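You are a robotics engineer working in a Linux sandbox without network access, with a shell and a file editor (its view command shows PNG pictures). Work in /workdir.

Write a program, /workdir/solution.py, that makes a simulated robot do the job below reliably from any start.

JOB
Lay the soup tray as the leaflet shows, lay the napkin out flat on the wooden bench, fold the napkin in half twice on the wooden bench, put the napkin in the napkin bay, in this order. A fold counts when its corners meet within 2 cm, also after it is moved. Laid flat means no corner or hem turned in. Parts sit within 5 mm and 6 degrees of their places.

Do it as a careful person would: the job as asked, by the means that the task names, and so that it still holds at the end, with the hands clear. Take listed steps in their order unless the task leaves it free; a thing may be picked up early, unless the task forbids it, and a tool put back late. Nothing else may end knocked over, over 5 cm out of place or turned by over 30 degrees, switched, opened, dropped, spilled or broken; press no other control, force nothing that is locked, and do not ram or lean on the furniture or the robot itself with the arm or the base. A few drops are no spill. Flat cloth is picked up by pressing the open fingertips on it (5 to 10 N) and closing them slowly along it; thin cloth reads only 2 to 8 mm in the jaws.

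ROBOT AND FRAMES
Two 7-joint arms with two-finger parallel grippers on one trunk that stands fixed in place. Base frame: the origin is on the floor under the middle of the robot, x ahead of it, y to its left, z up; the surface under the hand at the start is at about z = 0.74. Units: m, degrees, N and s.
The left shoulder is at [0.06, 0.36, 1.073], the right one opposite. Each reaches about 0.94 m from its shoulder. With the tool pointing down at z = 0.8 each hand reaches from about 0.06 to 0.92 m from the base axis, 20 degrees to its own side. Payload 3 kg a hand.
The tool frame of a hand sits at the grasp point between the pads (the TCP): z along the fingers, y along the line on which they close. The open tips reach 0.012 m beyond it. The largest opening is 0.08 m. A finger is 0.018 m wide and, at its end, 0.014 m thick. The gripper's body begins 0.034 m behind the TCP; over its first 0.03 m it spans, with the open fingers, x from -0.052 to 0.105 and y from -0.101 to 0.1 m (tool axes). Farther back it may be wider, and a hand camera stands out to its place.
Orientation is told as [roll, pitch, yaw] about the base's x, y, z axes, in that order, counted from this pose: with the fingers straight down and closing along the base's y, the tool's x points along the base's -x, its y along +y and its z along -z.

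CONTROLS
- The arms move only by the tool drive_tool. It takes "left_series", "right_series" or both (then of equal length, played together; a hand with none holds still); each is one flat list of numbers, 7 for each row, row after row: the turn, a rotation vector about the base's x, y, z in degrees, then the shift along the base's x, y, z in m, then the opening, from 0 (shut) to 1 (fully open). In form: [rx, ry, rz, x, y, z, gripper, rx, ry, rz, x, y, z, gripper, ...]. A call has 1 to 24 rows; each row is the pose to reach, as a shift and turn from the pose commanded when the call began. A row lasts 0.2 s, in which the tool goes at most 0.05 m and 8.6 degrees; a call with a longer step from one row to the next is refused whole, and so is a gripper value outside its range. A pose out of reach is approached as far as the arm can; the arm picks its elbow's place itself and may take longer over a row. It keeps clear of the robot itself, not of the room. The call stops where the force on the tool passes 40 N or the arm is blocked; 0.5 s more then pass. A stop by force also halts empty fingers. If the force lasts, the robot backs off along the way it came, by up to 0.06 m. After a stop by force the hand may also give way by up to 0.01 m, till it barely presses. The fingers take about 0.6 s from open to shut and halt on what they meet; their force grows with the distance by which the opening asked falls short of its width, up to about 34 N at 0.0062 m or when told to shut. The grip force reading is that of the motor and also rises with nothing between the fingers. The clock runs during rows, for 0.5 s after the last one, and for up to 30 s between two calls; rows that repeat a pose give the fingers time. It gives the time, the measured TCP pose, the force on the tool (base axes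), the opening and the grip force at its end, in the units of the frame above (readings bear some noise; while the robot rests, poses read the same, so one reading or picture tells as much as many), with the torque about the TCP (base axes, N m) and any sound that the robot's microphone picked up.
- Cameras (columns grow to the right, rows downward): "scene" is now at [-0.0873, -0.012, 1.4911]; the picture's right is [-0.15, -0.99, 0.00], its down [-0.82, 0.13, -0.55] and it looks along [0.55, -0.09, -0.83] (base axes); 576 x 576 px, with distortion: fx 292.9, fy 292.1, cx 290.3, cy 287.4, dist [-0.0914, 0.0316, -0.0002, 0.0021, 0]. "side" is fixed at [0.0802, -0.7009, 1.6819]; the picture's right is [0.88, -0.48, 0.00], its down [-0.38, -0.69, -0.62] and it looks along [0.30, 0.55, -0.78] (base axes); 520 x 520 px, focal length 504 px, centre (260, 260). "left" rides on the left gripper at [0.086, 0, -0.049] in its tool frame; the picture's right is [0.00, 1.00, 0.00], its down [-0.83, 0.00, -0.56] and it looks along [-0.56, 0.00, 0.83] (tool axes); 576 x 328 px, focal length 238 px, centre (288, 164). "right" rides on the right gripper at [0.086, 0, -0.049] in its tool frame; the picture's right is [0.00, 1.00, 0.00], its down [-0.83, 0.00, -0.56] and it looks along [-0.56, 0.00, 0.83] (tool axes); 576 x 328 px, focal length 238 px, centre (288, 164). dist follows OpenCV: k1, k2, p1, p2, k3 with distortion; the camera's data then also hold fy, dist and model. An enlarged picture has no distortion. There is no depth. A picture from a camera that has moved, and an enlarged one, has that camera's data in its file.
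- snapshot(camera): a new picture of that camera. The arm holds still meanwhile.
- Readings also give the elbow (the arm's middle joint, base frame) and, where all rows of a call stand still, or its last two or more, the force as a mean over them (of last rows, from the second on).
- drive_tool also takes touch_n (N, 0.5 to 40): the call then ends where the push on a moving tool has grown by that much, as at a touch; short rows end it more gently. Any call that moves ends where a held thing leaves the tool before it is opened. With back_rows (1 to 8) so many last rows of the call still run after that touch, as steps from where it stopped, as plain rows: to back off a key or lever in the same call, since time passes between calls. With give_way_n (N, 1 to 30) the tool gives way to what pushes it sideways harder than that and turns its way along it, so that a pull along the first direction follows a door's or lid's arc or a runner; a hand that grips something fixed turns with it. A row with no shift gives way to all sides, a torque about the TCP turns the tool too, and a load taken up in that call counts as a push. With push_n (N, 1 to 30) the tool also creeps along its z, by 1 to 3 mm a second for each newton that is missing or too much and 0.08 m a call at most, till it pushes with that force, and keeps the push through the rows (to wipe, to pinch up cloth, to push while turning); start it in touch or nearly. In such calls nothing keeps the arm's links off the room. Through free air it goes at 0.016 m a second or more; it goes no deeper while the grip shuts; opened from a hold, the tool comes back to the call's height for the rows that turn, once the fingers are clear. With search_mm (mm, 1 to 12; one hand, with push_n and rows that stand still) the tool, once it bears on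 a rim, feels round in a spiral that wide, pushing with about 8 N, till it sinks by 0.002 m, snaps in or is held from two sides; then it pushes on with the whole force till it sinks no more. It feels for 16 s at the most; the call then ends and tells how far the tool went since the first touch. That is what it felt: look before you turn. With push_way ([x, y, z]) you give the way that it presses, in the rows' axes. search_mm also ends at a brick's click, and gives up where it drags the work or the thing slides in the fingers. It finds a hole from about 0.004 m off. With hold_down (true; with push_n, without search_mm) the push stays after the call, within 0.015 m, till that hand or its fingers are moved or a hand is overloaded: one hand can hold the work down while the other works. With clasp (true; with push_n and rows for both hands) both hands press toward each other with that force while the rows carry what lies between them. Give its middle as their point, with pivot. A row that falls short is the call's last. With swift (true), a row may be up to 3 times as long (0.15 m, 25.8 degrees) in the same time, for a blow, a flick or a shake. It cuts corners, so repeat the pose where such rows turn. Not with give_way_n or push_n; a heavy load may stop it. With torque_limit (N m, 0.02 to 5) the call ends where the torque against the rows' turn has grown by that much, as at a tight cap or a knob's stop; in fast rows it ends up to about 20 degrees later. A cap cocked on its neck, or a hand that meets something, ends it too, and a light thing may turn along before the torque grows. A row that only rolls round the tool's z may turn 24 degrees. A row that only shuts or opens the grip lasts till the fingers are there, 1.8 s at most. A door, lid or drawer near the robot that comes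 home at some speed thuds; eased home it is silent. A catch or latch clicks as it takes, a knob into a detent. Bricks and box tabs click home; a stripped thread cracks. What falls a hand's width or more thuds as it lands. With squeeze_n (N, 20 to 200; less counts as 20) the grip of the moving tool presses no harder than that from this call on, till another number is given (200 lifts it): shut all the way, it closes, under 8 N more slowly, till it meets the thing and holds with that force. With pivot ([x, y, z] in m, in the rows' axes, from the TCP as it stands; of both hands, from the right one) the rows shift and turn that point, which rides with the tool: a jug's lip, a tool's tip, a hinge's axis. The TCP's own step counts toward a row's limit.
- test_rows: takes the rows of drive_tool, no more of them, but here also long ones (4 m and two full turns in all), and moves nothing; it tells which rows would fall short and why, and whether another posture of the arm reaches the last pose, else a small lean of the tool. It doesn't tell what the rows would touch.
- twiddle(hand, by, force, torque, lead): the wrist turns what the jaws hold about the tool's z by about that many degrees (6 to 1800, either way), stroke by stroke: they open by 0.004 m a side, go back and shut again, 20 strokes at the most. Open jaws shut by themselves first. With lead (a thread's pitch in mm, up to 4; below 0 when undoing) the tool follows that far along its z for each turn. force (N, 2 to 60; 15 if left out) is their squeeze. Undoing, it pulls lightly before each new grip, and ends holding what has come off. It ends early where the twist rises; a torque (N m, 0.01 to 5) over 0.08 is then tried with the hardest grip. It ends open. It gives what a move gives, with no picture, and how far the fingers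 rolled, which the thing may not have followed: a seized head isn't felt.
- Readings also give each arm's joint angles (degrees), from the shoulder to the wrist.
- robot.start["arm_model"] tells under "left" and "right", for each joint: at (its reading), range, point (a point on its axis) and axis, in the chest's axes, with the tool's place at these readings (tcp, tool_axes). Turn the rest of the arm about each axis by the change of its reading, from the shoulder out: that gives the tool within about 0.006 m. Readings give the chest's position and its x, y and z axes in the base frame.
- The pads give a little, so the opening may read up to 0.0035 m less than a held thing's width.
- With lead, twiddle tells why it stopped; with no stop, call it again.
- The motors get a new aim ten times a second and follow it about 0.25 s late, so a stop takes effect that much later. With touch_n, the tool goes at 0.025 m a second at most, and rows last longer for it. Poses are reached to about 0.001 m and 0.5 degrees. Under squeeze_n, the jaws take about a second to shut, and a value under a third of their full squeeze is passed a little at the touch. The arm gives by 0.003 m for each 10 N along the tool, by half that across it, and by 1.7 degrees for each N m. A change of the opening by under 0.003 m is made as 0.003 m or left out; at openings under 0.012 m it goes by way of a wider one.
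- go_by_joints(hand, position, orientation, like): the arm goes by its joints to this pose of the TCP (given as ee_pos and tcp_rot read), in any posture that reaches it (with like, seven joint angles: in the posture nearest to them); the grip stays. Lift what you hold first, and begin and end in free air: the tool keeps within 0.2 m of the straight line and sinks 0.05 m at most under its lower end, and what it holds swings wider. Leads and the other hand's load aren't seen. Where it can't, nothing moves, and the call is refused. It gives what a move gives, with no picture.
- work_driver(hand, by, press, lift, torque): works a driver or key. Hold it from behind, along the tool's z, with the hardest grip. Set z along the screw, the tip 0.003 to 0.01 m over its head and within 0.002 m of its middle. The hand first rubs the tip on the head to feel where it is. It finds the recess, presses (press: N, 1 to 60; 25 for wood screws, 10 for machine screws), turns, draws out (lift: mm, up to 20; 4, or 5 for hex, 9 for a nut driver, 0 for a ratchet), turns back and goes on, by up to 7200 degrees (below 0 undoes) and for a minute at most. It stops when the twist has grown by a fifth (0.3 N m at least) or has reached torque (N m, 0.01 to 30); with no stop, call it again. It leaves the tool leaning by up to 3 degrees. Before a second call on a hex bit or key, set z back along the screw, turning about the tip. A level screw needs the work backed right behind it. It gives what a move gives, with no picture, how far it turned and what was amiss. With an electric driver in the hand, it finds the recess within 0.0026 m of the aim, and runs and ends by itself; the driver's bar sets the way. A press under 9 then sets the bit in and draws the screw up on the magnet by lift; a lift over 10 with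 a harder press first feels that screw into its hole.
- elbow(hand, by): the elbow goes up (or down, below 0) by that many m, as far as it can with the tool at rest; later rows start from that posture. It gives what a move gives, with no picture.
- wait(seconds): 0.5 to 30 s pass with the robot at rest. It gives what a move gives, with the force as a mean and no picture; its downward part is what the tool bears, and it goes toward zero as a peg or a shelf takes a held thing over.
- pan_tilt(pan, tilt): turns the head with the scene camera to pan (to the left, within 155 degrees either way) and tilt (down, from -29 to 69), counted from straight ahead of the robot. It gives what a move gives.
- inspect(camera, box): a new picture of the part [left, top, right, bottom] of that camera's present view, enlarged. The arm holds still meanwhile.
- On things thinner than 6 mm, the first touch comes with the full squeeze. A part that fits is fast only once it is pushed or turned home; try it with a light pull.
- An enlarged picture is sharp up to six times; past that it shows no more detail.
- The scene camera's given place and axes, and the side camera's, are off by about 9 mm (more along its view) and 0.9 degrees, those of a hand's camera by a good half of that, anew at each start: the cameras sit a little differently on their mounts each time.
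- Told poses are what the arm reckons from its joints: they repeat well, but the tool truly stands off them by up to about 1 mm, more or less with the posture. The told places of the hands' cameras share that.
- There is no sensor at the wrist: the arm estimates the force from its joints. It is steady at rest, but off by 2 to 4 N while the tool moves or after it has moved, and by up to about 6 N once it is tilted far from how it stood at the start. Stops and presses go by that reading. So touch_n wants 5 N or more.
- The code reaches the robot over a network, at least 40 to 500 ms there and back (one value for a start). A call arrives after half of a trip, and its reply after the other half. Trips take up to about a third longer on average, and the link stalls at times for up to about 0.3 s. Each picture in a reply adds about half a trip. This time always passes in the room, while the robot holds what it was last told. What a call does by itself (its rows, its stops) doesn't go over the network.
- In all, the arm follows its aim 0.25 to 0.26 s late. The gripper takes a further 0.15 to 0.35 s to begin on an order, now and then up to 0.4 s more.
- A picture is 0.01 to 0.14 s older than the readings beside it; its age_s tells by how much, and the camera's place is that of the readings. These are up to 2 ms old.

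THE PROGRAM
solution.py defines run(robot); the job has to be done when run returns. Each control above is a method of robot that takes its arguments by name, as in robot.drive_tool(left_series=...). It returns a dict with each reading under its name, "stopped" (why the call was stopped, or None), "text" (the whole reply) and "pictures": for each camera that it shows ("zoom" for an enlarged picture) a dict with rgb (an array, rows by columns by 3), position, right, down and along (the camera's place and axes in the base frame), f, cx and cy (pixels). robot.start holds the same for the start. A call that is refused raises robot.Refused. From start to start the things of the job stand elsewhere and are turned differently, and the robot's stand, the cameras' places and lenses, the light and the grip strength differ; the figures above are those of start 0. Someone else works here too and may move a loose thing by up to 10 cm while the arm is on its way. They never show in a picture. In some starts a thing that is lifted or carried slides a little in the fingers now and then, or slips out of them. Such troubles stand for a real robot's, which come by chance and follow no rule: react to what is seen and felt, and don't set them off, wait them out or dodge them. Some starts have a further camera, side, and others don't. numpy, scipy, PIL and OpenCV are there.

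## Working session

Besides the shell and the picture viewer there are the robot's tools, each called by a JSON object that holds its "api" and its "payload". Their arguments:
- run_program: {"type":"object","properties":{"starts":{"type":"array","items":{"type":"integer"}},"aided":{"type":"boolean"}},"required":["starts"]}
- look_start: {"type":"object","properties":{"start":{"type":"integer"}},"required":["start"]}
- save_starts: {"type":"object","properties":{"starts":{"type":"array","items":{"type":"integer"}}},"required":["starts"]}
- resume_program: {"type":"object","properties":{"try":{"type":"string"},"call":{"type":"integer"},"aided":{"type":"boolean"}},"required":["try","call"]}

Start 0 reads:
time_s: 0.0
left_ee_pos: [0.4955, 0.1749, 1.0197]
left_tcp_rot: [0.0, 0.1, 0.1]
left_contact_force: [0.0, 0.0, 0.0]
left_ft_torque: [0.0, 0.0, 0.0]
left_gripper_width: 0.08
left_grip_force: 0.1
left_joint angles: [17.0, -9.0, 6.0, 136.9, 1.2, 52.2, 22.2]
left_elbow: [0.0869, 0.3432, 1.398]
right_ee_pos: [0.5955, -0.2331, 1.0818]
right_tcp_rot: [0.0, 0.0, 0.0]
right_contact_force: [0.0, 0.0, 0.0]
right_ft_torque: [0.0, 0.0, 0.0]
right_gripper_width: 0.08
right_grip_force: 0.0
right_joint angles: [8.8, 0.0, 4.6, 116.9, 0.0, 63.1, 13.4]
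right_elbow: [0.1399, -0.3409, 1.3889]
chest position: [0.0, -0.0001, 1.0729]
chest axes: [[1.0, 0.0004, 0.0], [-0.0004, 1.0, 0.0], [0.0, 0.0, 1.0]]
head pan, tilt: [-8.9, 56.5]
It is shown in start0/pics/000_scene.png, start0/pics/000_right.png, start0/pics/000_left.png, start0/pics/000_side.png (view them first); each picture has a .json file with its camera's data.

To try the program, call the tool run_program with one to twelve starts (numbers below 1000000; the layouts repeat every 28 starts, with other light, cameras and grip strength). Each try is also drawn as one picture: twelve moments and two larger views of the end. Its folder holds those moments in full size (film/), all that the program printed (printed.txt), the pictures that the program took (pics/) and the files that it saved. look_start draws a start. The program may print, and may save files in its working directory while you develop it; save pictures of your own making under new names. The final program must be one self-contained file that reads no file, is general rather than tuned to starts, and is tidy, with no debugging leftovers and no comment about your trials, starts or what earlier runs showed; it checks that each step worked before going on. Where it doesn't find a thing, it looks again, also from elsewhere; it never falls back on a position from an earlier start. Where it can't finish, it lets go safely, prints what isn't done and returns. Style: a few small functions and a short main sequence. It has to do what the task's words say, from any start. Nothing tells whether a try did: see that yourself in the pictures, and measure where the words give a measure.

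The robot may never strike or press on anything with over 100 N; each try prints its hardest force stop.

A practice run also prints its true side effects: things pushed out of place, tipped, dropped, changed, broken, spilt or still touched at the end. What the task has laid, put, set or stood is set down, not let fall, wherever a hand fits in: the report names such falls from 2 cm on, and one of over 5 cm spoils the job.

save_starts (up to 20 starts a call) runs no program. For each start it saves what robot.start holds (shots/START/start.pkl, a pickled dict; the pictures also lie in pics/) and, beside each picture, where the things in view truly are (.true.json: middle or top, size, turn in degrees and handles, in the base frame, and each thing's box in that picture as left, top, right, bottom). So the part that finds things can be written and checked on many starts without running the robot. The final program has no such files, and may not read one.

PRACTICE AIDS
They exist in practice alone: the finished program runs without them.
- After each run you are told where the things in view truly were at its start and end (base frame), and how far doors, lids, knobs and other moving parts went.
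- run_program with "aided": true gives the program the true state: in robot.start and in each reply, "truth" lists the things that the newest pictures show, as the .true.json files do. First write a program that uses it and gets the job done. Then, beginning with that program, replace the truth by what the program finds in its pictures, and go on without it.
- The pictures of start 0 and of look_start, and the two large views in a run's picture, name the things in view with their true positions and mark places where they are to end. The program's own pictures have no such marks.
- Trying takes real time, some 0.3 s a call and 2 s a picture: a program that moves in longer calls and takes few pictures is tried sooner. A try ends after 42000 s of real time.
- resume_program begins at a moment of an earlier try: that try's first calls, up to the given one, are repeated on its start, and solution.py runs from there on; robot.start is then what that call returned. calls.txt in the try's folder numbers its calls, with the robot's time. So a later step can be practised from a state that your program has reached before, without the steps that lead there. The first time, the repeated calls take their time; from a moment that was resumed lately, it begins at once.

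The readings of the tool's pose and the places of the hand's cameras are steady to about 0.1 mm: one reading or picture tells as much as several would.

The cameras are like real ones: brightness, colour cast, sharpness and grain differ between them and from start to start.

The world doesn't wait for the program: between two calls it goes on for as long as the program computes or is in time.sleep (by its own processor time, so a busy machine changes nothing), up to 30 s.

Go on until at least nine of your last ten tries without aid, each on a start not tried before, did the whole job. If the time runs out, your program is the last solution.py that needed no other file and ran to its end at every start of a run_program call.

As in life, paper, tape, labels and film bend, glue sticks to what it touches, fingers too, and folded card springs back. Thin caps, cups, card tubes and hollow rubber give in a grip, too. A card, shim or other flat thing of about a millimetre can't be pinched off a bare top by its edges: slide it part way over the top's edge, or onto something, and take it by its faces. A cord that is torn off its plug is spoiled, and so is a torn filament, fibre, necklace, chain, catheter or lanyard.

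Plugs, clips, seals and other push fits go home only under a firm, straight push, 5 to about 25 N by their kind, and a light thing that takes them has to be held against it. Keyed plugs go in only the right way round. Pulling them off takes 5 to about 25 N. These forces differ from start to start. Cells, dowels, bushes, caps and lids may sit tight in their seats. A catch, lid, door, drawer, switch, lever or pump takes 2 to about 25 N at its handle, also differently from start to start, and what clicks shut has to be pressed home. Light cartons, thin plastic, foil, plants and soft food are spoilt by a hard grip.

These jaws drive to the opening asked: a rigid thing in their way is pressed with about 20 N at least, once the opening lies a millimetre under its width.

```bash
cd /workdir; ls -laR . | head -50; cat start0/pics/*.json; nproc; python3 --version
```

```text
.:
total 16
drwxr-xr-x  4 agent agent 4096 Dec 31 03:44 .
drwxr-xr-x 22 root  root  4096 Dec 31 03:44 ..
drwxr-xr-x  2 agent agent 4096 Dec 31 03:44 pics
drwxr-xr-x  3 agent agent 4096 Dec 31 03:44 start0

./pics:
total 8
drwxr-xr-x 2 agent agent 4096 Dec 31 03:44 .
drwxr-xr-x 4 agent agent 4096 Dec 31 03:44 ..

./start0:
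total 12
drwxr-xr-x 3 agent agent 4096 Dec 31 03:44 .
drwxr-xr-x 4 agent agent 4096 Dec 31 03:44 ..
drwxr-xr-x 2 agent agent 4096 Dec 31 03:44 pics

./start0/pics:
total 1420
drwxr-xr-x 2 agent agent   4096 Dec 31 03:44 .
drwxr-xr-x 3 agent agent   4096 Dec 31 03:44 ..
-rw-r--r-- 1 agent agent    194 Jan  1  1970 000_left.json
-rw-r--r-- 1 agent agent 232865 Jan  1  1970 000_left.png
-rw-r--r-- 1 agent agent    196 Jan  1  1970 000_right.json
-rw-r--r-- 1 agent agent 286342 Jan  1  1970 000_right.png
-rw-r--r-- 1 agent agent    278 Jan  1  1970 000_scene.json
-rw-r--r-- 1 agent agent 488983 Jan  1  1970 000_scene.png
-rw-r--r-- 1 agent agent    199 Jan  1  1970 000_side.json
-rw-r--r-- 1 agent agent 413945 Jan  1  1970 000_side.png
{"position": [0.4092, 0.1744, 1.0695], "right": [-0.0014, 1.0, -0.0007], "down": [0.828, 0.0016, 0.5607], "along": [0.5607, 0.0002, -0.828], "f": 238.4, "cx": 288.0, "cy": 164.0, "age_s": 0.027}{"position": [0.51, -0.2333, 1.1305], "right": [-0.0001, 1.0, -0.0008], "down": [0.8269, 0.0005, 0.5623], "along": [0.5623, -0.0007, -0.8269], "f": 238.4, "cx": 288.0, "cy": 164.0, "age_s": 0.049}{"position": [-0.0873, -0.012, 1.4911], "right": [-0.1541, -0.9881, 0.0], "down": [-0.8239, 0.1285, -0.552], "along": [0.5455, -0.0851, -0.8338], "f": 292.9, "cx": 290.3, "cy": 287.4, "fy": 292.1, "dist": [-0.0914, 0.0316, -0.0002, 0.0021, 0], "model": "radial", "age_s": 0.043}{"position": [0.0802, -0.7009, 1.6819], "right": [0.8774, -0.4798, 0.0], "down": [-0.3755, -0.6867, -0.6225], "along": [0.2987, 0.5461, -0.7827], "f": 504.4, "cx": 260.0, "cy": 260.0, "age_s": 0.071}2
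Python 3.13.15
```

View /workdir/start0/pics/000_scene.png

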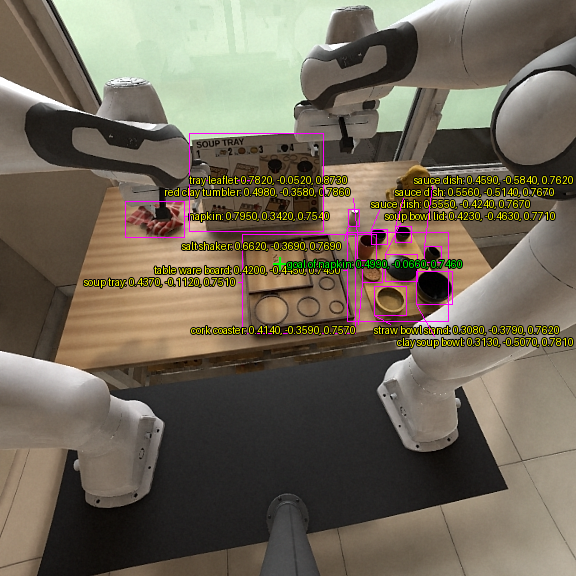

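View /workdir/start0/pics/000_right.png

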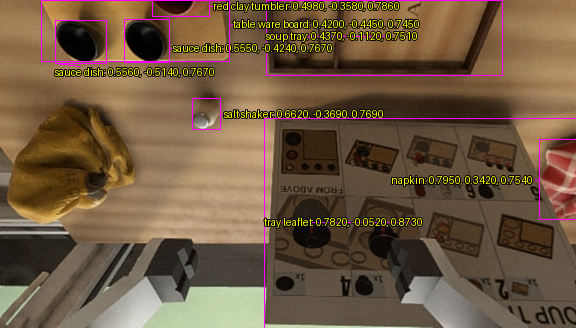

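View /workdir/start0/pics/000_left.png

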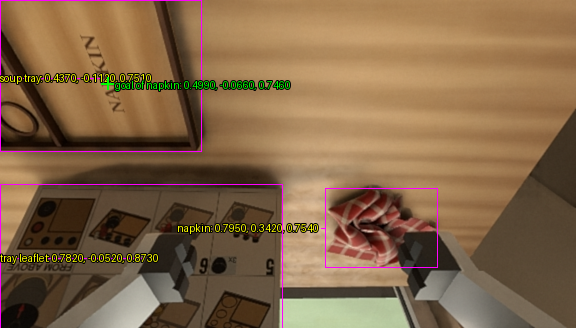

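View /workdir/start0/pics/000_side.png

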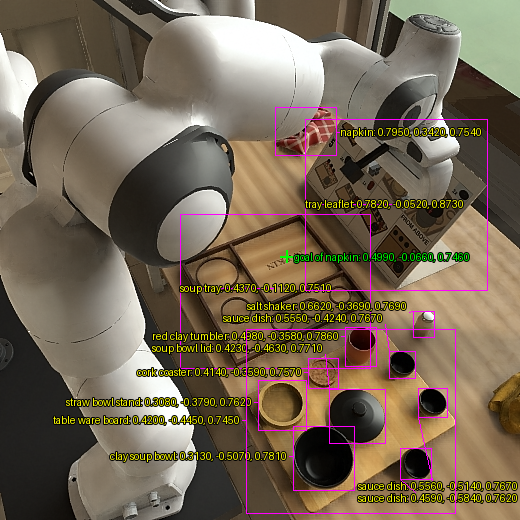

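{"api": "save_starts", "payload": {"starts": [0,1,2,3,4,5,6,7,8,9,10,11,12,13]}}

```text
shots/0: start.pkl, pics/000_scene.true.json, pics/000_right.true.json, pics/000_left.true.json, pics/000_side.true.json
shots/1: start.pkl, pics/000_scene.true.json, pics/000_right.true.json, pics/000_left.true.json, pics/000_side.true.json
shots/2: start.pkl, pics/000_scene.true.json, pics/000_right.true.json, pics/000_left.true.json, pics/000_side.true.json
shots/3: start.pkl, pics/000_scene.true.json, pics/000_right.true.json, pics/000_left.true.json, pics/000_side.true.json
shots/4: start.pkl, pics/000_scene.true.json, pics/000_right.true.json, pics/000_left.true.json, pics/000_side.true.json
shots/5: start.pkl, pics/000_scene.true.json, pics/000_right.true.json, pics/000_left.true.json, pics/000_side.true.json
shots/6: start.pkl, pics/000_scene.true.json, pics/000_right.true.json, pics/000_left.true.json, pics/000_side.true.json
shots/7: start.pkl, pics/000_scene.true.json, pics/000_right.true.json, pics/000_left.true.json, pics/000_side.true.json
shots/8: start.pkl, pics/000_scene.true.json, pics/000_right.true.json, pics/000_left.true.json, pics/000_side.true.json
shots/9: start.pkl, pics/000_scene.true.json, pics/000_right.true.json, pics/000_left.true.json, pics/000_side.true.json
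shots/10: start.pkl, pics/000_scene.true.json, pics/000_right.true.json, pics/000_left.true.json, pics/000_side.true.json
shots/11: start.pkl, pics/000_scene.true.json, pics/000_right.true.json, pics/000_left.true.json, pics/000_side.true.json
shots/12: start.pkl, pics/000_scene.true.json, pics/000_right.true.json, pics/000_left.true.json, pics/000_side.true.json
shots/13: start.pkl, pics/000_scene.true.json, pics/000_right.true.json, pics/000_left.true.json, pics/000_side.true.json
```

```bash
cd /workdir; ls shots/0 shots/0/pics; python3 -c "
import json,pickle
for t in json.load(open('shots/0/pics/000_scene.true.json')): print(t)
s=pickle.load(open('shots/0/start.pkl','rb'))
for k,v in s.items():
    if k!='pictures': print(k,repr(v)[:3000])
print({k:list(v.keys()) for k,v in s['pictures'].items()})
"; pip list 2>/dev/null; free -g
```

```text
shots/0:
pics
start.pkl

shots/0/pics:
000_left.json
000_left.png
000_left.true.json
000_right.json
000_right.png
000_right.true.json
000_scene.json
000_scene.png
000_scene.true.json
000_side.json
000_side.png
000_side.true.json
time_s
things
stopped None
text 'time_s: 0.0\nleft_ee_pos: [0.4955, 0.1749, 1.0197]\nleft_tcp_rot: [0.0, 0.1, 0.1]\nleft_contact_force: [0.0, 0.0, 0.0]\nleft_ft_torque: [0.0, 0.0, 0.0]\nleft_gripper_width: 0.08\nleft_grip_force: 0.1\nleft_joint angles: [17.0, -9.0, 6.0, 136.9, 1.2, 52.2, 22.2]\nleft_elbow: [0.0869, 0.3432, 1.398]\nright_ee_pos: [0.5955, -0.2331, 1.0818]\nright_tcp_rot: [0.0, 0.0, 0.0]\nright_contact_force: [0.0, 0.0, 0.0]\nright_ft_torque: [0.0, 0.0, 0.0]\nright_gripper_width: 0.08\nright_grip_force: 0.0\nright_joint angles: [8.8, 0.0, 4.6, 116.9, 0.0, 63.1, 13.4]\nright_elbow: [0.1399, -0.3409, 1.3889]\nchest position: [0.0, -0.0001, 1.0729]\nchest axes: [[1.0, 0.0004, 0.0], [-0.0004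, 1.0, 0.0], [0.0, 0.0, 1.0]]\nhead pan, tilt: [-8.9, 56.5]'
time_s 0.0
left_ee_pos [0.4955, 0.1749, 1.0197]
left_tcp_rot [0.0, 0.1, 0.1]
left_contact_force [0.0, 0.0, 0.0]
left_ft_torque [0.0, 0.0, 0.0]
left_gripper_width 0.08
left_grip_force 0.1
left_joint angles [17.0, -9.0, 6.0, 136.9, 1.2, 52.2, 22.2]
left_elbow [0.0869, 0.3432, 1.398]
right_ee_pos [0.5955, -0.2331, 1.0818]
right_tcp_rot [0.0, 0.0, 0.0]
right_contact_force [0.0, 0.0, 0.0]
right_ft_torque [0.0, 0.0, 0.0]
right_gripper_width 0.08
right_grip_force 0.0
right_joint angles [8.8, 0.0, 4.6, 116.9, 0.0, 63.1, 13.4]
right_elbow [0.1399, -0.3409, 1.3889]
chest position [0.0, -0.0001, 1.0729]
chest axes [[1.0, 0.0004, 0.0], [-0.0004, 1.0, 0.0], [0.0, 0.0, 1.0]]
head pan, tilt [-8.9, 56.5]
arm_model {'left': {'at': [16.99, -9.05, 5.96, 136.94, 1.23, 52.18, 22.16], 'range': [[-164.0, 164.0], [-99.0, 99.0], [-164.0, 164.0], [6.0, 174.0], [-164.0, 164.0], [-33.0, 179.0], [-209.0, 119.0]], 'point': [[0.06, 0.36, 0.0], [0.06, 0.36, 0.0], [0.0125, 0.3745, 0.3121], [0.0875, 0.3426, 0.325], [0.4143, 0.2078, 0.154], [0.4143, 0.2078, 0.154], [0.4956, 0.1746, 0.0468]], 'axis': [[0.0, 0.0, -1.0], [0.2922, 0.9564, 0.0], [0.1504, -0.046, -0.9876], [0.3887, 0.9212, 0.0163], [-0.7305, 0.2974, 0.6148], [0.3766, 0.9264, -0.0006], [0.0021, -0.0002, 1.0]], 'slides': [False, False, False, False, False, False, False], 'tcp': [0.4954, 0.1747, -0.0532], 'tool_axes': [[-1.0, -0.0006, 0.0021], [-0.0006, 1.0, 0.0002], [-0.0021, 0.0002, -1.0]]}, 'right': {'at': [8.76, -0.03, 4.58, 116.95, -0.02, 63.09, 13.39], 'range': [[-164.0, 164.0], [-99.0, 99.0], [-164.0, 164.0], [6.0, 174.0], [-164.0, 164.0], [-33.0, 179.0], [-209.0, 119.0]], 'point': [[0.06, -0.36, 0.0], [0.06, -0.36, 0.0], [0.0598, -0.36, 0.316], [0.1401, -0.341, 0.3161], [0.5096,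 -0.2534, 0.2158], [0.5096, -0.2534, 0.2158], [0.5952, -0.2332, 0.1088]], 'axis': [[0.0, 0.0, 1.0], [-0.1523, 0.9883, 0.0], [-0.0006, -0.0001, 1.0], [-0.2306, 0.973, 0.0], [0.8677, 0.2056, -0.4526], [-0.2308, 0.973, -0.0004], [0.0001, -0.0003, -1.0]], 'slides': [False, False, False, False, False, False, False], 'tcp': [0.5953, -0.2332, 0.0088], 'tool_axes': [[-1.0, 0.0009, -0.0001], [0.0009, 1.0, -0.0003], [0.0001, -0.0003, -1.0]]}}
{'scene': ['position', 'right', 'down', 'along', 'f', 'cx', 'cy', 'fy', 'dist', 'model', 'age_s', 'rgb'], 'right': ['position', 'right', 'down', 'along', 'f', 'cx', 'cy', 'age_s', 'rgb'], 'left': ['position', 'right', 'down', 'along', 'f', 'cx', 'cy', 'age_s', 'rgb'], 'side': ['position', 'right', 'down', 'along', 'f', 'cx', 'cy', 'age_s', 'rgb']}
               total        used        free      shared  buff/cache   available
Mem:               3           0           3           0           0           3
Swap:              0           0           0
```

```bash
cd /workdir; python3 -c "
import json,pickle
for s in range(14):
  print('---',s)
  seen={}
  for c in ['scene','left','right','side']:
    try: d=json.load(open(f'shots/{s}/pics/000_{c}.true.json'))
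    except: print('no',c); continue
    for t in d['things']:
      if t['name'] not in seen: seen[t['name']]=t
  for t in seen.values(): 
    if s<3: print(t)
    else: print(t['name'], t.get('middle',t.get('top')), t.get('size'), t.get('turn'))
"; python3 -c "
import numpy, scipy, cv2, PIL; print(numpy.__version__, scipy.__version__, cv2.__version__, PIL.__version__)
import matplotlib"
```

```text
--- 0
{'name': 'soup tray', 'centre': [0.437, -0.112, 0.751], 'size': [0.33, 0.3, 0.022], 'yaw': 179.0, 'tilt': 0, 'foot_top_z': [0.74, 0.762], 'box': [242, 234, 355, 333]}
{'name': 'straw bowl stand', 'centre': [0.308, -0.379, 0.762], 'size': [0.091, 0.091, 0.024], 'yaw': -90.0, 'tilt': 0, 'foot_top_z': [0.75, 0.774], 'box': [374, 286, 406, 315]}
{'name': 'clay soup bowl', 'centre': [0.313, -0.507, 0.781], 'size': [0.104, 0.104, 0.062], 'yaw': -90.0, 'tilt': 0, 'foot_top_z': [0.75, 0.812], 'box': [416, 271, 452, 304]}
{'name': 'soup bowl lid', 'centre': [0.423, -0.463, 0.771], 'size': [0.104, 0.104, 0.042], 'yaw': -90.0, 'tilt': 0, 'foot_top_z': [0.75, 0.792], 'box': [385, 254, 417, 281]}
{'name': 'sauce dish', 'centre': [0.555, -0.424, 0.767], 'size': [0.052, 0.052, 0.034], 'yaw': -90.0, 'tilt': 0, 'foot_top_z': [0.75, 0.784], 'box': [371, 229, 387, 244]}
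{'name': 'cork coaster', 'centre': [0.414, -0.359, 0.757], 'size': [0.058, 0.058, 0.015], 'yaw': -90.0, 'tilt': 0, 'foot_top_z': [0.75, 0.765], 'box': [362, 265, 382, 282]}
{'name': 'red clay tumbler', 'centre': [0.498, -0.358, 0.786], 'size': [0.056, 0.056, 0.072], 'yaw': -90.0, 'tilt': 0, 'foot_top_z': [0.75, 0.822], 'box': [357, 234, 376, 260]}
{'name': 'salt shaker', 'centre': [0.662, -0.369, 0.769], 'size': [0.034, 0.034, 0.058], 'yaw': -43.0, 'tilt': 0, 'foot_top_z': [0.74, 0.798], 'box': [348, 209, 359, 226]}
{'name': 'napkin', 'centre': [0.795, 0.342, 0.754], 'corners': [[0.695, 0.316, 0.741], [0.878, 0.253, 0.741], [0.92, 0.379, 0.754], [0.8, 0.472, 0.745]], 'top_z': 0.789, 'own_corners': [[0.754, 0.314, 0.741], [0.715, 0.382, 0.741], [0.784, 0.447, 0.75], [0.878, 0.253, 0.741]], 'lies_open': 0.35, 'box': [125, 201, 184, 237]}
{'name': 'wooden bench', 'top': [0.63, -0.1, 0.74], 'size': [1.36, 0.78], 'yaw': -90.0}
{'name': 'napkin bay', 'top': [0.499, -0.066, 0.746], 'size': [0.19, 0.19], 'yaw': 179.0}
{'name': 'tray leaflet', 'centre': [0.782, -0.052, 0.873], 'size': [0.42, 0.193, 0.265], 'yaw': -92.0, 'tilt': 0, 'foot_top_z': [0.74, 1.005], 'box': [189, 133, 323, 231]}
{'name': 'table ware board', 'centre': [0.42, -0.445, 0.745], 'size': [0.24, 0.33, 0.01], 'yaw': -90.0, 'tilt': 0, 'foot_top_z': [0.74, 0.75], 'box': [347, 232, 448, 321]}
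--- 1
{'name': 'soup tray', 'centre': [0.436, -0.153, 0.751], 'size': [0.33, 0.3, 0.022], 'yaw': -178.0, 'tilt': 0, 'foot_top_z': [0.74, 0.762], 'box': [240, 236, 338, 322]}
{'name': 'straw bowl stand', 'centre': [0.281, -0.448, 0.762], 'size': [0.091, 0.091, 0.024], 'yaw': -131.0, 'tilt': 0, 'foot_top_z': [0.75, 0.774], 'box': [359, 276, 385, 298]}
{'name': 'clay soup bowl', 'centre': [0.294, -0.688, 0.777], 'size': [0.104, 0.104, 0.062], 'yaw': -140.0, 'tilt': 12, 'foot_top_z': [0.731, 0.823], 'box': [416, 255, 432, 266]}
{'name': 'soup bowl lid', 'centre': [0.443, -0.563, 0.771], 'size': [0.104, 0.104, 0.042], 'yaw': -90.0, 'tilt': 0, 'foot_top_z': [0.75, 0.792], 'box': [367, 242, 392, 261]}
{'name': 'sauce dish', 'centre': [0.644, -0.555, 0.757], 'size': [0.052, 0.052, 0.034], 'yaw': 13.0, 'tilt': 0, 'foot_top_z': [0.74, 0.774], 'box': [352, 215, 364, 226]}
{'name': 'cork coaster', 'centre': [0.43, -0.409, 0.754], 'size': [0.058, 0.058, 0.015], 'yaw': 9.0, 'tilt': 14, 'foot_top_z': [0.738, 0.769], 'box': [340, 255, 354, 268]}
{'name': 'red clay tumbler', 'centre': [0.518, -0.459, 0.786], 'size': [0.056, 0.056, 0.072], 'yaw': -90.0, 'tilt': 0, 'foot_top_z': [0.75, 0.822], 'box': [344, 228, 359, 248]}
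{'name': 'salt shaker', 'centre': [0.656, -0.468, 0.769], 'size': [0.034, 0.034, 0.058], 'yaw': -126.0, 'tilt': 0, 'foot_top_z': [0.74, 0.798], 'box': [335, 214, 344, 227]}
{'name': 'napkin', 'centre': [0.785, 0.268, 0.756], 'corners': [[0.697, 0.221, 0.741], [0.876, 0.213, 0.741], [0.883, 0.327, 0.762], [0.73, 0.355, 0.742]], 'top_z': 0.794, 'own_corners': [[0.752, 0.24, 0.741], [0.739, 0.266, 0.772], [0.724, 0.328, 0.741], [0.876, 0.213, 0.741]], 'lies_open': 0.28, 'box': [157, 220, 197, 248]}
{'name': 'wooden bench', 'top': [0.63, -0.2, 0.74], 'size': [1.36, 0.78], 'yaw': -90.0}
{'name': 'napkin bay', 'top': [0.497, -0.105, 0.746], 'size': [0.19, 0.19], 'yaw': -178.0}
{'name': 'tray leaflet', 'centre': [0.78, -0.171, 0.873], 'size': [0.42, 0.193, 0.265], 'yaw': -90.0, 'tilt': 0, 'foot_top_z': [0.74, 1.005], 'box': [210, 155, 320, 241]}
{'name': 'table ware board', 'centre': [0.44, -0.545, 0.745], 'size': [0.24, 0.33, 0.01], 'yaw': -90.0, 'tilt': 0, 'foot_top_z': [0.74, 0.75], 'box': [335, 224, 413, 286]}
--- 2
{'name': 'soup tray', 'centre': [0.454, -0.131, 0.751], 'size': [0.33, 0.3, 0.022], 'yaw': -90.0, 'tilt': 0, 'foot_top_z': [0.74, 0.762], 'box': [251, 232, 364, 316]}
{'name': 'straw bowl stand', 'centre': [0.386, -0.369, 0.762], 'size': [0.091, 0.091, 0.024], 'yaw': -91.0, 'tilt': 0, 'foot_top_z': [0.75, 0.774], 'box': [364, 265, 394, 291]}
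{'name': 'clay soup bowl', 'centre': [0.362, -0.5, 0.781], 'size': [0.104, 0.104, 0.062], 'yaw': 9.0, 'tilt': 0, 'foot_top_z': [0.75, 0.812], 'box': [407, 259, 441, 290]}
{'name': 'soup bowl lid', 'centre': [0.499, -0.456, 0.771], 'size': [0.104, 0.104, 0.042], 'yaw': -91.0, 'tilt': 0, 'foot_top_z': [0.75, 0.792], 'box': [377, 239, 407, 262]}
{'name': 'sauce dish', 'centre': [0.632, -0.421, 0.767], 'size': [0.052, 0.052, 0.034], 'yaw': -91.0, 'tilt': 0, 'foot_top_z': [0.75, 0.784], 'box': [367, 215, 380, 229]}
{'name': 'cork coaster', 'centre': [0.493, -0.351, 0.757], 'size': [0.058, 0.058, 0.015], 'yaw': -91.0, 'tilt': 0, 'foot_top_z': [0.75, 0.765], 'box': [356, 247, 373, 262]}
{'name': 'red clay tumbler', 'centre': [0.577, -0.353, 0.786], 'size': [0.056, 0.056, 0.072], 'yaw': -91.0, 'tilt': 0, 'foot_top_z': [0.75, 0.822], 'box': [352, 218, 370, 242]}
{'name': 'salt shaker', 'centre': [0.714, -0.437, 0.769], 'size': [0.034, 0.034, 0.058], 'yaw': 73.0, 'tilt': 0, 'foot_top_z': [0.74, 0.798], 'box': [365, 200, 375, 216]}
{'name': 'napkin', 'centre': [0.806, 0.385, 0.757], 'corners': [[0.718, 0.356, 0.748], [0.897, 0.318, 0.741], [0.911, 0.425, 0.766], [0.774, 0.492, 0.741]], 'top_z': 0.795, 'own_corners': [[0.781, 0.355, 0.741], [0.749, 0.398, 0.771], [0.765, 0.471, 0.751], [0.897, 0.318, 0.741]], 'lies_open': 0.29, 'box': [134, 192, 184, 229]}
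{'name': 'wooden bench', 'top': [0.68, -0.1, 0.74], 'size': [1.36, 0.78], 'yaw': -90.0}
{'name': 'napkin bay', 'top': [0.407, -0.069, 0.746], 'size': [0.19, 0.19], 'yaw': -90.0}
{'name': 'tray leaflet', 'centre': [0.765, 0.02, 0.873], 'size': [0.42, 0.193, 0.265], 'yaw': -96.0, 'tilt': 0, 'foot_top_z': [0.74, 1.005], 'box': [186, 141, 310, 231]}
{'name': 'table ware board', 'centre': [0.497, -0.438, 0.745], 'size': [0.24, 0.33, 0.01], 'yaw': -91.0, 'tilt': 0, 'foot_top_z': [0.74, 0.75], 'box': [344, 218, 435, 296]}
--- 3
soup tray None [0.33, 0.3, 0.022] None
straw bowl stand None [0.091, 0.091, 0.024] None
clay soup bowl None [0.104, 0.104, 0.062] None
soup bowl lid None [0.104, 0.104, 0.042] None
sauce dish None [0.052, 0.052, 0.034] None
cork coaster None [0.058, 0.058, 0.015] None
red clay tumbler None [0.056, 0.056, 0.072] None
salt shaker None [0.034, 0.034, 0.058] None
napkin None None None
wooden bench [0.68, -0.15, 0.74] [1.36, 0.78] None
napkin bay [0.442, -0.009, 0.746] [0.19, 0.19] None
table ware board None [0.24, 0.33, 0.01] None
tray leaflet None [0.42, 0.193, 0.265] None
--- 4
soup tray None [0.33, 0.3, 0.022] None
straw bowl stand None [0.091, 0.091, 0.024] None
clay soup bowl None [0.104, 0.104, 0.062] None
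soup bowl lid None [0.104, 0.104, 0.042] None
sauce dish None [0.052, 0.052, 0.034] None
cork coaster None [0.058, 0.058, 0.015] None
red clay tumbler None [0.056, 0.056, 0.072] None
salt shaker None [0.034, 0.034, 0.058] None
napkin None None None
wooden bench [0.63, -0.1, 0.74] [1.36, 0.78] None
napkin bay [0.361, -0.008, 0.746] [0.19, 0.19] None
tray leaflet None [0.42, 0.193, 0.265] None
table ware board None [0.24, 0.33, 0.01] None
--- 5
soup tray None [0.33, 0.3, 0.022] None
straw bowl stand None [0.091, 0.091, 0.024] None
clay soup bowl None [0.104, 0.104, 0.062] None
soup bowl lid None [0.104, 0.104, 0.042] None
sauce dish None [0.052, 0.052, 0.034] None
cork coaster None [0.058, 0.058, 0.015] None
red clay tumbler None [0.056, 0.056, 0.072] None
salt shaker None [0.034, 0.034, 0.058] None
napkin None None None
wooden bench [0.63, -0.1, 0.74] [1.36, 0.78] None
napkin bay [0.381, -0.03, 0.746] [0.19, 0.19] None
tray leaflet None [0.42, 0.193, 0.265] None
table ware board None [0.24, 0.33, 0.01] None
--- 6
soup tray None [0.33, 0.3, 0.022] None
straw bowl stand None [0.091, 0.091, 0.024] None
clay soup bowl None [0.104, 0.104, 0.062] None
soup bowl lid None [0.104, 0.104, 0.042] None
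sauce dish None [0.052, 0.052, 0.034] None
cork coaster None [0.058, 0.058, 0.015] None
red clay tumbler None [0.056, 0.056, 0.072] None
salt shaker None [0.034, 0.034, 0.058] None
napkin None None None
wooden bench [0.63, -0.1, 0.74] [1.36, 0.78] None
napkin bay [0.414, -0.01, 0.746] [0.19, 0.19] None
tray leaflet None [0.42, 0.193, 0.265] None
table ware board None [0.24, 0.33, 0.01] None
--- 7
soup tray None [0.33, 0.3, 0.022] None
straw bowl stand None [0.091, 0.091, 0.024] None
clay soup bowl None [0.104, 0.104, 0.062] None
soup bowl lid None [0.104, 0.104, 0.042] None
sauce dish None [0.052, 0.052, 0.034] None
cork coaster None [0.058, 0.058, 0.015] None
red clay tumbler None [0.056, 0.056, 0.072] None
salt shaker None [0.034, 0.034, 0.058] None
napkin None None None
wooden bench [0.63, -0.2, 0.74] [1.36, 0.78] None
napkin bay [0.497, -0.188, 0.746] [0.19, 0.19] None
table ware board None [0.24, 0.33, 0.01] None
tray leaflet None [0.42, 0.193, 0.265] None
--- 8
soup tray None [0.33, 0.3, 0.022] None
straw bowl stand None [0.091, 0.091, 0.024] None
clay soup bowl None [0.104, 0.104, 0.062] None
soup bowl lid None [0.104, 0.104, 0.042] None
sauce dish None [0.052, 0.052, 0.034] None
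cork coaster None [0.058, 0.058, 0.015] None
red clay tumbler None [0.056, 0.056, 0.072] None
salt shaker None [0.034, 0.034, 0.058] None
napkin None None None
wooden bench [0.68, -0.15, 0.74] [1.36, 0.78] None
napkin bay [0.528, -0.062, 0.746] [0.19, 0.19] None
table ware board None [0.24, 0.33, 0.01] None
tray leaflet None [0.42, 0.193, 0.265] None
--- 9
soup tray None [0.33, 0.3, 0.022] None
straw bowl stand None [0.091, 0.091, 0.024] None
clay soup bowl None [0.104, 0.104, 0.062] None
soup bowl lid None [0.104, 0.104, 0.042] None
sauce dish None [0.052, 0.052, 0.034] None
cork coaster None [0.058, 0.058, 0.015] None
red clay tumbler None [0.056, 0.056, 0.072] None
salt shaker None [0.034, 0.034, 0.058] None
napkin None None None
wooden bench [0.63, -0.15, 0.74] [1.36, 0.78] None
napkin bay [0.401, -0.069, 0.746] [0.19, 0.19] None
tray leaflet None [0.42, 0.193, 0.265] None
table ware board None [0.24, 0.33, 0.01] None
--- 10
soup tray None [0.33, 0.3, 0.022] None
straw bowl stand None [0.091, 0.091, 0.024] None
clay soup bowl None [0.104, 0.104, 0.062] None
soup bowl lid None [0.104, 0.104, 0.042] None
sauce dish None [0.052, 0.052, 0.034] None
cork coaster None [0.058, 0.058, 0.015] None
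red clay tumbler None [0.056, 0.056, 0.072] None
salt shaker None [0.034, 0.034, 0.058] None
napkin None None None
wooden bench [0.63, -0.1, 0.74] [1.36, 0.78] None
napkin bay [0.372, -0.002, 0.746] [0.19, 0.19] None
tray leaflet None [0.42, 0.193, 0.265] None
table ware board None [0.24, 0.33, 0.01] None
--- 11
soup tray None [0.33, 0.3, 0.022] None
straw bowl stand None [0.091, 0.091, 0.024] None
clay soup bowl None [0.104, 0.104, 0.062] None
soup bowl lid None [0.104, 0.104, 0.042] None
sauce dish None [0.052, 0.052, 0.034] None
cork coaster None [0.058, 0.058, 0.015] None
red clay tumbler None [0.056, 0.056, 0.072] None
salt shaker None [0.034, 0.034, 0.058] None
napkin None None None
wooden bench [0.63, 0.0, 0.74] [1.36, 0.78] None
napkin bay [0.377, 0.119, 0.746] [0.19, 0.19] None
tray leaflet None [0.42, 0.193, 0.265] None
table ware board None [0.24, 0.33, 0.01] None
--- 12
soup tray None [0.33, 0.3, 0.022] None
straw bowl stand None [0.091, 0.091, 0.024] None
clay soup bowl None [0.104, 0.104, 0.062] None
soup bowl lid None [0.104, 0.104, 0.042] None
sauce dish None [0.052, 0.052, 0.034] None
cork coaster None [0.058, 0.058, 0.015] None
red clay tumbler None [0.056, 0.056, 0.072] None
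salt shaker None [0.034, 0.034, 0.058] None
napkin None None None
wooden bench [0.63, -0.1, 0.74] [1.36, 0.78] None
napkin bay [0.375, -0.125, 0.746] [0.19, 0.19] None
tray leaflet None [0.42, 0.193, 0.265] None
table ware board None [0.24, 0.33, 0.01] None
--- 13
soup tray None [0.33, 0.3, 0.022] None
straw bowl stand None [0.091, 0.091, 0.024] None
clay soup bowl None [0.104, 0.104, 0.062] None
soup bowl lid None [0.104, 0.104, 0.042] None
sauce dish None [0.052, 0.052, 0.034] None
cork coaster None [0.058, 0.058, 0.015] None
red clay tumbler None [0.056, 0.056, 0.072] None
salt shaker None [0.034, 0.034, 0.058] None
napkin None None None
wooden bench [0.63, -0.1, 0.74] [1.36, 0.78] None
napkin bay [0.505, -0.085, 0.746] [0.19, 0.19] None
tray leaflet None [0.42, 0.193, 0.265] None
table ware board None [0.24, 0.33, 0.01] None
2.3.5 1.16.1 4.12.0 12.3.0Traceback (most recent call last):
  File "<string>", line 3, in <module>
    import matplotlib
ModuleNotFoundError: No module named 'matplotlib'
```

```bash
cd /workdir; mkdir -p tools view; cat > tools/mont.py <<'E'
import sys,cv2,numpy as np
def mont(files,out,cols=3,scale=1.0,labels=None):
    ims=[cv2.imread(f) if isinstance(f,str) else f for f in files]
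    ims=[cv2.resize(i,None,fx=scale,fy=scale,interpolation=cv2.INTER_CUBIC if scale>1 else cv2.INTER_AREA) for i in ims]
    h=max(i.shape[0] for i in ims); w=max(i.shape[1] for i in ims)
    rows=(len(ims)+cols-1)//cols
    M=np.zeros((rows*h,cols*w,3),np.uint8)
    for k,i in enumerate(ims):
        if i.ndim==2: i=cv2.cvtColor(i,cv2.COLOR_GRAY2BGR)
        M[k//cols*h:k//cols*h+i.shape[0],k%cols*w:k%cols*w+i.shape[1]]=i
        lab=labels[k] if labels else (files[k][-28:] if isinstance(files[k],str) else str(k))
        cv2.putText(M,lab,(k%cols*w+3,k//cols*h+14),0,0.45,(0,255,255),1)
    cv2.imwrite(out,M)
if __name__=='__main__':
    mont(sys.argv[4:],sys.argv[1],int(sys.argv[2]),float(sys.argv[3]))
E
python3 - <<'E'
import sys; sys.path.insert(0,'tools')
from mont import *
ims=[cv2.imread(f'shots/{s}/pics/000_scene.png')[110:370,70:490] for s in range(12)]
mont(ims,'view/a.png',3,1.4)
E
python3 -c "
import json,pickle
for s in range(14):
  print('---',s)
  seen={}
  for c in ['scene','left','right','side']:
    try: d=json.load(open(f'shots/{s}/pics/000_{c}.true.json'))
    except: print('no',c); continue
    for t in d['things']:
      if t['name'] not in seen: seen[t['name']]=t
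  print('; '.join('%s %s %s %s'%(t['name'].split()[-1], t.get('centre',t.get('top')), t.get('yaw',''), t.get('tilt') or '') for t in seen.values()))
"
```

```text
--- 0
tray [0.437, -0.112, 0.751] 179.0 ; stand [0.308, -0.379, 0.762] -90.0 ; bowl [0.313, -0.507, 0.781] -90.0 ; lid [0.423, -0.463, 0.771] -90.0 ; dish [0.555, -0.424, 0.767] -90.0 ; coaster [0.414, -0.359, 0.757] -90.0 ; tumbler [0.498, -0.358, 0.786] -90.0 ; shaker [0.662, -0.369, 0.769] -43.0 ; napkin [0.795, 0.342, 0.754]  ; bench [0.63, -0.1, 0.74] -90.0 ; bay [0.499, -0.066, 0.746] 179.0 ; leaflet [0.782, -0.052, 0.873] -92.0 ; board [0.42, -0.445, 0.745] -90.0 
--- 1
tray [0.436, -0.153, 0.751] -178.0 ; stand [0.281, -0.448, 0.762] -131.0 ; bowl [0.294, -0.688, 0.777] -140.0 12; lid [0.443, -0.563, 0.771] -90.0 ; dish [0.644, -0.555, 0.757] 13.0 ; coaster [0.43, -0.409, 0.754] 9.0 14; tumbler [0.518, -0.459, 0.786] -90.0 ; shaker [0.656, -0.468, 0.769] -126.0 ; napkin [0.785, 0.268, 0.756]  ; bench [0.63, -0.2, 0.74] -90.0 ; bay [0.497, -0.105, 0.746] -178.0 ; leaflet [0.78, -0.171, 0.873] -90.0 ; board [0.44, -0.545, 0.745] -90.0 
--- 2
tray [0.454, -0.131, 0.751] -90.0 ; stand [0.386, -0.369, 0.762] -91.0 ; bowl [0.362, -0.5, 0.781] 9.0 ; lid [0.499, -0.456, 0.771] -91.0 ; dish [0.632, -0.421, 0.767] -91.0 ; coaster [0.493, -0.351, 0.757] -91.0 ; tumbler [0.577, -0.353, 0.786] -91.0 ; shaker [0.714, -0.437, 0.769] 73.0 ; napkin [0.806, 0.385, 0.757]  ; bench [0.68, -0.1, 0.74] -90.0 ; bay [0.407, -0.069, 0.746] -90.0 ; leaflet [0.765, 0.02, 0.873] -96.0 ; board [0.497, -0.438, 0.745] -91.0 
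--- 3
tray [0.492, -0.069, 0.751] -87.0 ; stand [0.356, -0.434, 0.762] 20.0 ; bowl [0.339, -0.6, 0.781] -91.0 ; lid [0.493, -0.513, 0.771] -90.0 ; dish [0.715, -0.531, 0.757] -73.0 ; coaster [0.484, -0.409, 0.757] -90.0 ; tumbler [0.7, -0.407, 0.776] 179.0 ; shaker [0.556, -0.427, 0.779] 12.0 ; napkin [0.81, 0.344, 0.754]  ; bench [0.68, -0.15, 0.74] -90.0 ; bay [0.442, -0.009, 0.746] -87.0 ; board [0.49, -0.495, 0.745] -90.0 ; leaflet [0.817, -0.114, 0.873] -82.0 
--- 4
tray [0.407, -0.07, 0.751] -90.0 ; stand [0.328, -0.379, 0.762] -90.0 ; bowl [0.306, -0.55, 0.781] -68.0 ; lid [0.443, -0.463, 0.771] -90.0 ; dish [0.556, -0.407, 0.767] 140.0 ; coaster [0.434, -0.359, 0.757] -90.0 ; tumbler [0.669, -0.376, 0.776] 114.0 ; shaker [0.671, -0.511, 0.769] -133.0 ; napkin [0.813, 0.383, 0.757]  ; bench [0.63, -0.1, 0.74] -90.0 ; bay [0.361, -0.008, 0.746] -90.0 ; leaflet [0.731, -0.099, 0.873] -91.0 ; board [0.44, -0.445, 0.745] -90.0 
--- 5
tray [0.422, -0.096, 0.751] -95.0 ; stand [0.294, -0.4, 0.762] 126.0 ; bowl [0.288, -0.564, 0.781] -72.0 ; lid [0.443, -0.463, 0.771] -90.0 ; dish [0.658, -0.497, 0.757] -161.0 ; coaster [0.459, -0.348, 0.757] 71.0 ; tumbler [0.584, -0.498, 0.786] -1.0 ; shaker [0.671, -0.373, 0.769] 136.0 ; napkin [0.798, 0.344, 0.754]  ; bench [0.63, -0.1, 0.74] -90.0 ; bay [0.381, -0.03, 0.746] -95.0 ; leaflet [0.706, -0.007, 0.873] -91.0 ; board [0.44, -0.445, 0.745] -90.0 
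--- 6
tray [0.454, -0.077, 0.751] -97.0 ; stand [0.269, -0.413, 0.762] -96.0 ; bowl [0.304, -0.546, 0.781] -171.0 ; lid [0.432, -0.456, 0.771] -88.0 ; dish [0.563, -0.413, 0.767] -88.0 ; coaster [0.42, -0.352, 0.757] -88.0 ; tumbler [0.504, -0.349, 0.786] -88.0 ; shaker [0.664, -0.412, 0.769] 148.0 ; napkin [0.834, 0.411, 0.758]  ; bench [0.63, -0.1, 0.74] -90.0 ; bay [0.414, -0.01, 0.746] -97.0 ; leaflet [0.785, -0.052, 0.873] -101.0 ; board [0.429, -0.438, 0.745] -88.0 
--- 7
tray [0.43, -0.229, 0.751] 174.0 ; stand [0.281, -0.474, 0.762] -120.0 ; bowl [0.307, -0.649, 0.781] 22.0 ; lid [0.443, -0.563, 0.771] -90.0 ; dish [0.636, -0.483, 0.757] 121.0 ; coaster [0.407, -0.458, 0.757] 45.0 ; tumbler [0.518, -0.459, 0.786] -90.0 ; shaker [0.671, -0.554, 0.769] 79.0 ; napkin [0.759, 0.253, 0.754]  ; bench [0.63, -0.2, 0.74] -90.0 ; bay [0.497, -0.188, 0.746] 174.0 ; board [0.44, -0.545, 0.745] -90.0 ; leaflet [0.753, -0.102, 0.873] -92.0 
--- 8
tray [0.478, -0.122, 0.751] -167.0 ; stand [0.329, -0.405, 0.762] -114.0 ; bowl [0.34, -0.584, 0.781] -5.0 ; lid [0.498, -0.514, 0.771] -88.0 ; dish [0.628, -0.471, 0.767] -88.0 ; coaster [0.485, -0.411, 0.757] -88.0 ; tumbler [0.731, -0.447, 0.776] -75.0 ; shaker [0.707, -0.519, 0.769] 130.0 ; napkin [0.857, 0.318, 0.756]  ; bench [0.68, -0.15, 0.74] -90.0 ; bay [0.528, -0.062, 0.746] -167.0 ; board [0.494, -0.497, 0.745] -88.0 ; leaflet [0.835, -0.112, 0.873] -94.0 
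--- 9
tray [0.44, -0.137, 0.751] -97.0 ; stand [0.312, -0.435, 0.762] -87.0 ; bowl [0.31, -0.578, 0.781] 7.0 ; lid [0.43, -0.513, 0.771] -87.0 ; dish [0.676, -0.409, 0.757] -25.0 ; coaster [0.413, -0.392, 0.757] 9.0 ; tumbler [0.5, -0.406, 0.786] -87.0 ; shaker [0.652, -0.532, 0.769] -150.0 ; napkin [0.764, 0.347, 0.755]  ; bench [0.63, -0.15, 0.74] -90.0 ; bay [0.401, -0.069, 0.746] -97.0 ; leaflet [0.75, -0.097, 0.873] -83.0 ; board [0.427, -0.495, 0.745] -87.0 
--- 10
tray [0.431, -0.054, 0.751] -79.0 ; stand [0.289, -0.376, 0.762] 167.0 ; bowl [0.295, -0.586, 0.777] -36.0 13; lid [0.443, -0.463, 0.771] -90.0 ; dish [0.619, -0.403, 0.763] 99.0 25; coaster [0.434, -0.359, 0.757] -90.0 ; tumbler [0.518, -0.359, 0.786] -90.0 ; shaker [0.658, -0.477, 0.769] 71.0 ; napkin [0.823, 0.378, 0.753]  ; bench [0.63, -0.1, 0.74] -90.0 ; bay [0.372, -0.002, 0.746] -79.0 ; leaflet [0.762, -0.066, 0.873] -82.0 ; board [0.44, -0.445, 0.745] -90.0 
--- 11
tray [0.439, 0.071, 0.751] -75.0 ; stand [0.305, -0.295, 0.762] -86.0 ; bowl [0.296, -0.448, 0.781] -156.0 ; lid [0.425, -0.371, 0.771] -86.0 ; dish [0.566, -0.275, 0.767] 21.0 ; coaster [0.409, -0.268, 0.757] -86.0 ; tumbler [0.489, -0.255, 0.786] 1.0 ; shaker [0.648, -0.347, 0.769] -42.0 ; napkin [0.774, 0.465, 0.754]  ; bench [0.63, 0.0, 0.74] -90.0 ; bay [0.377, 0.119, 0.746] -75.0 ; leaflet [0.778, 0.003, 0.873] -88.0 ; board [0.421, -0.354, 0.745] -86.0 
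--- 12
tray [0.433, -0.073, 0.751] 5.0 ; stand [0.305, -0.374, 0.762] 52.0 ; bowl [0.305, -0.55, 0.781] 17.0 ; lid [0.443, -0.463, 0.771] -90.0 ; dish [0.602, -0.441, 0.767] 36.0 ; coaster [0.425, -0.344, 0.757] 43.0 ; tumbler [0.518, -0.359, 0.786] -90.0 ; shaker [0.646, -0.365, 0.756] 85.0 91; napkin [0.852, 0.368, 0.756]  ; bench [0.63, -0.1, 0.74] -90.0 ; bay [0.375, -0.125, 0.746] 5.0 ; leaflet [0.768, -0.049, 0.873] -81.0 ; board [0.44, -0.445, 0.745] -90.0 
--- 13
tray [0.462, -0.02, 0.751] 87.0 ; stand [0.328, -0.379, 0.762] -90.0 ; bowl [0.284, -0.579, 0.778] 178.0 17; lid [0.443, -0.463, 0.771] -90.0 ; dish [0.681, -0.464, 0.757] 21.0 ; coaster [0.434, -0.359, 0.757] -90.0 ; tumbler [0.518, -0.359, 0.786] -90.0 ; shaker [0.65, -0.393, 0.757] 80.0 91; napkin [0.815, 0.351, 0.755]  ; bench [0.63, -0.1, 0.74] -90.0 ; bay [0.505, -0.085, 0.746] 87.0 ; leaflet [0.773, -0.177, 0.873] -94.0 ; board [0.44, -0.445, 0.745] -90.0 
```

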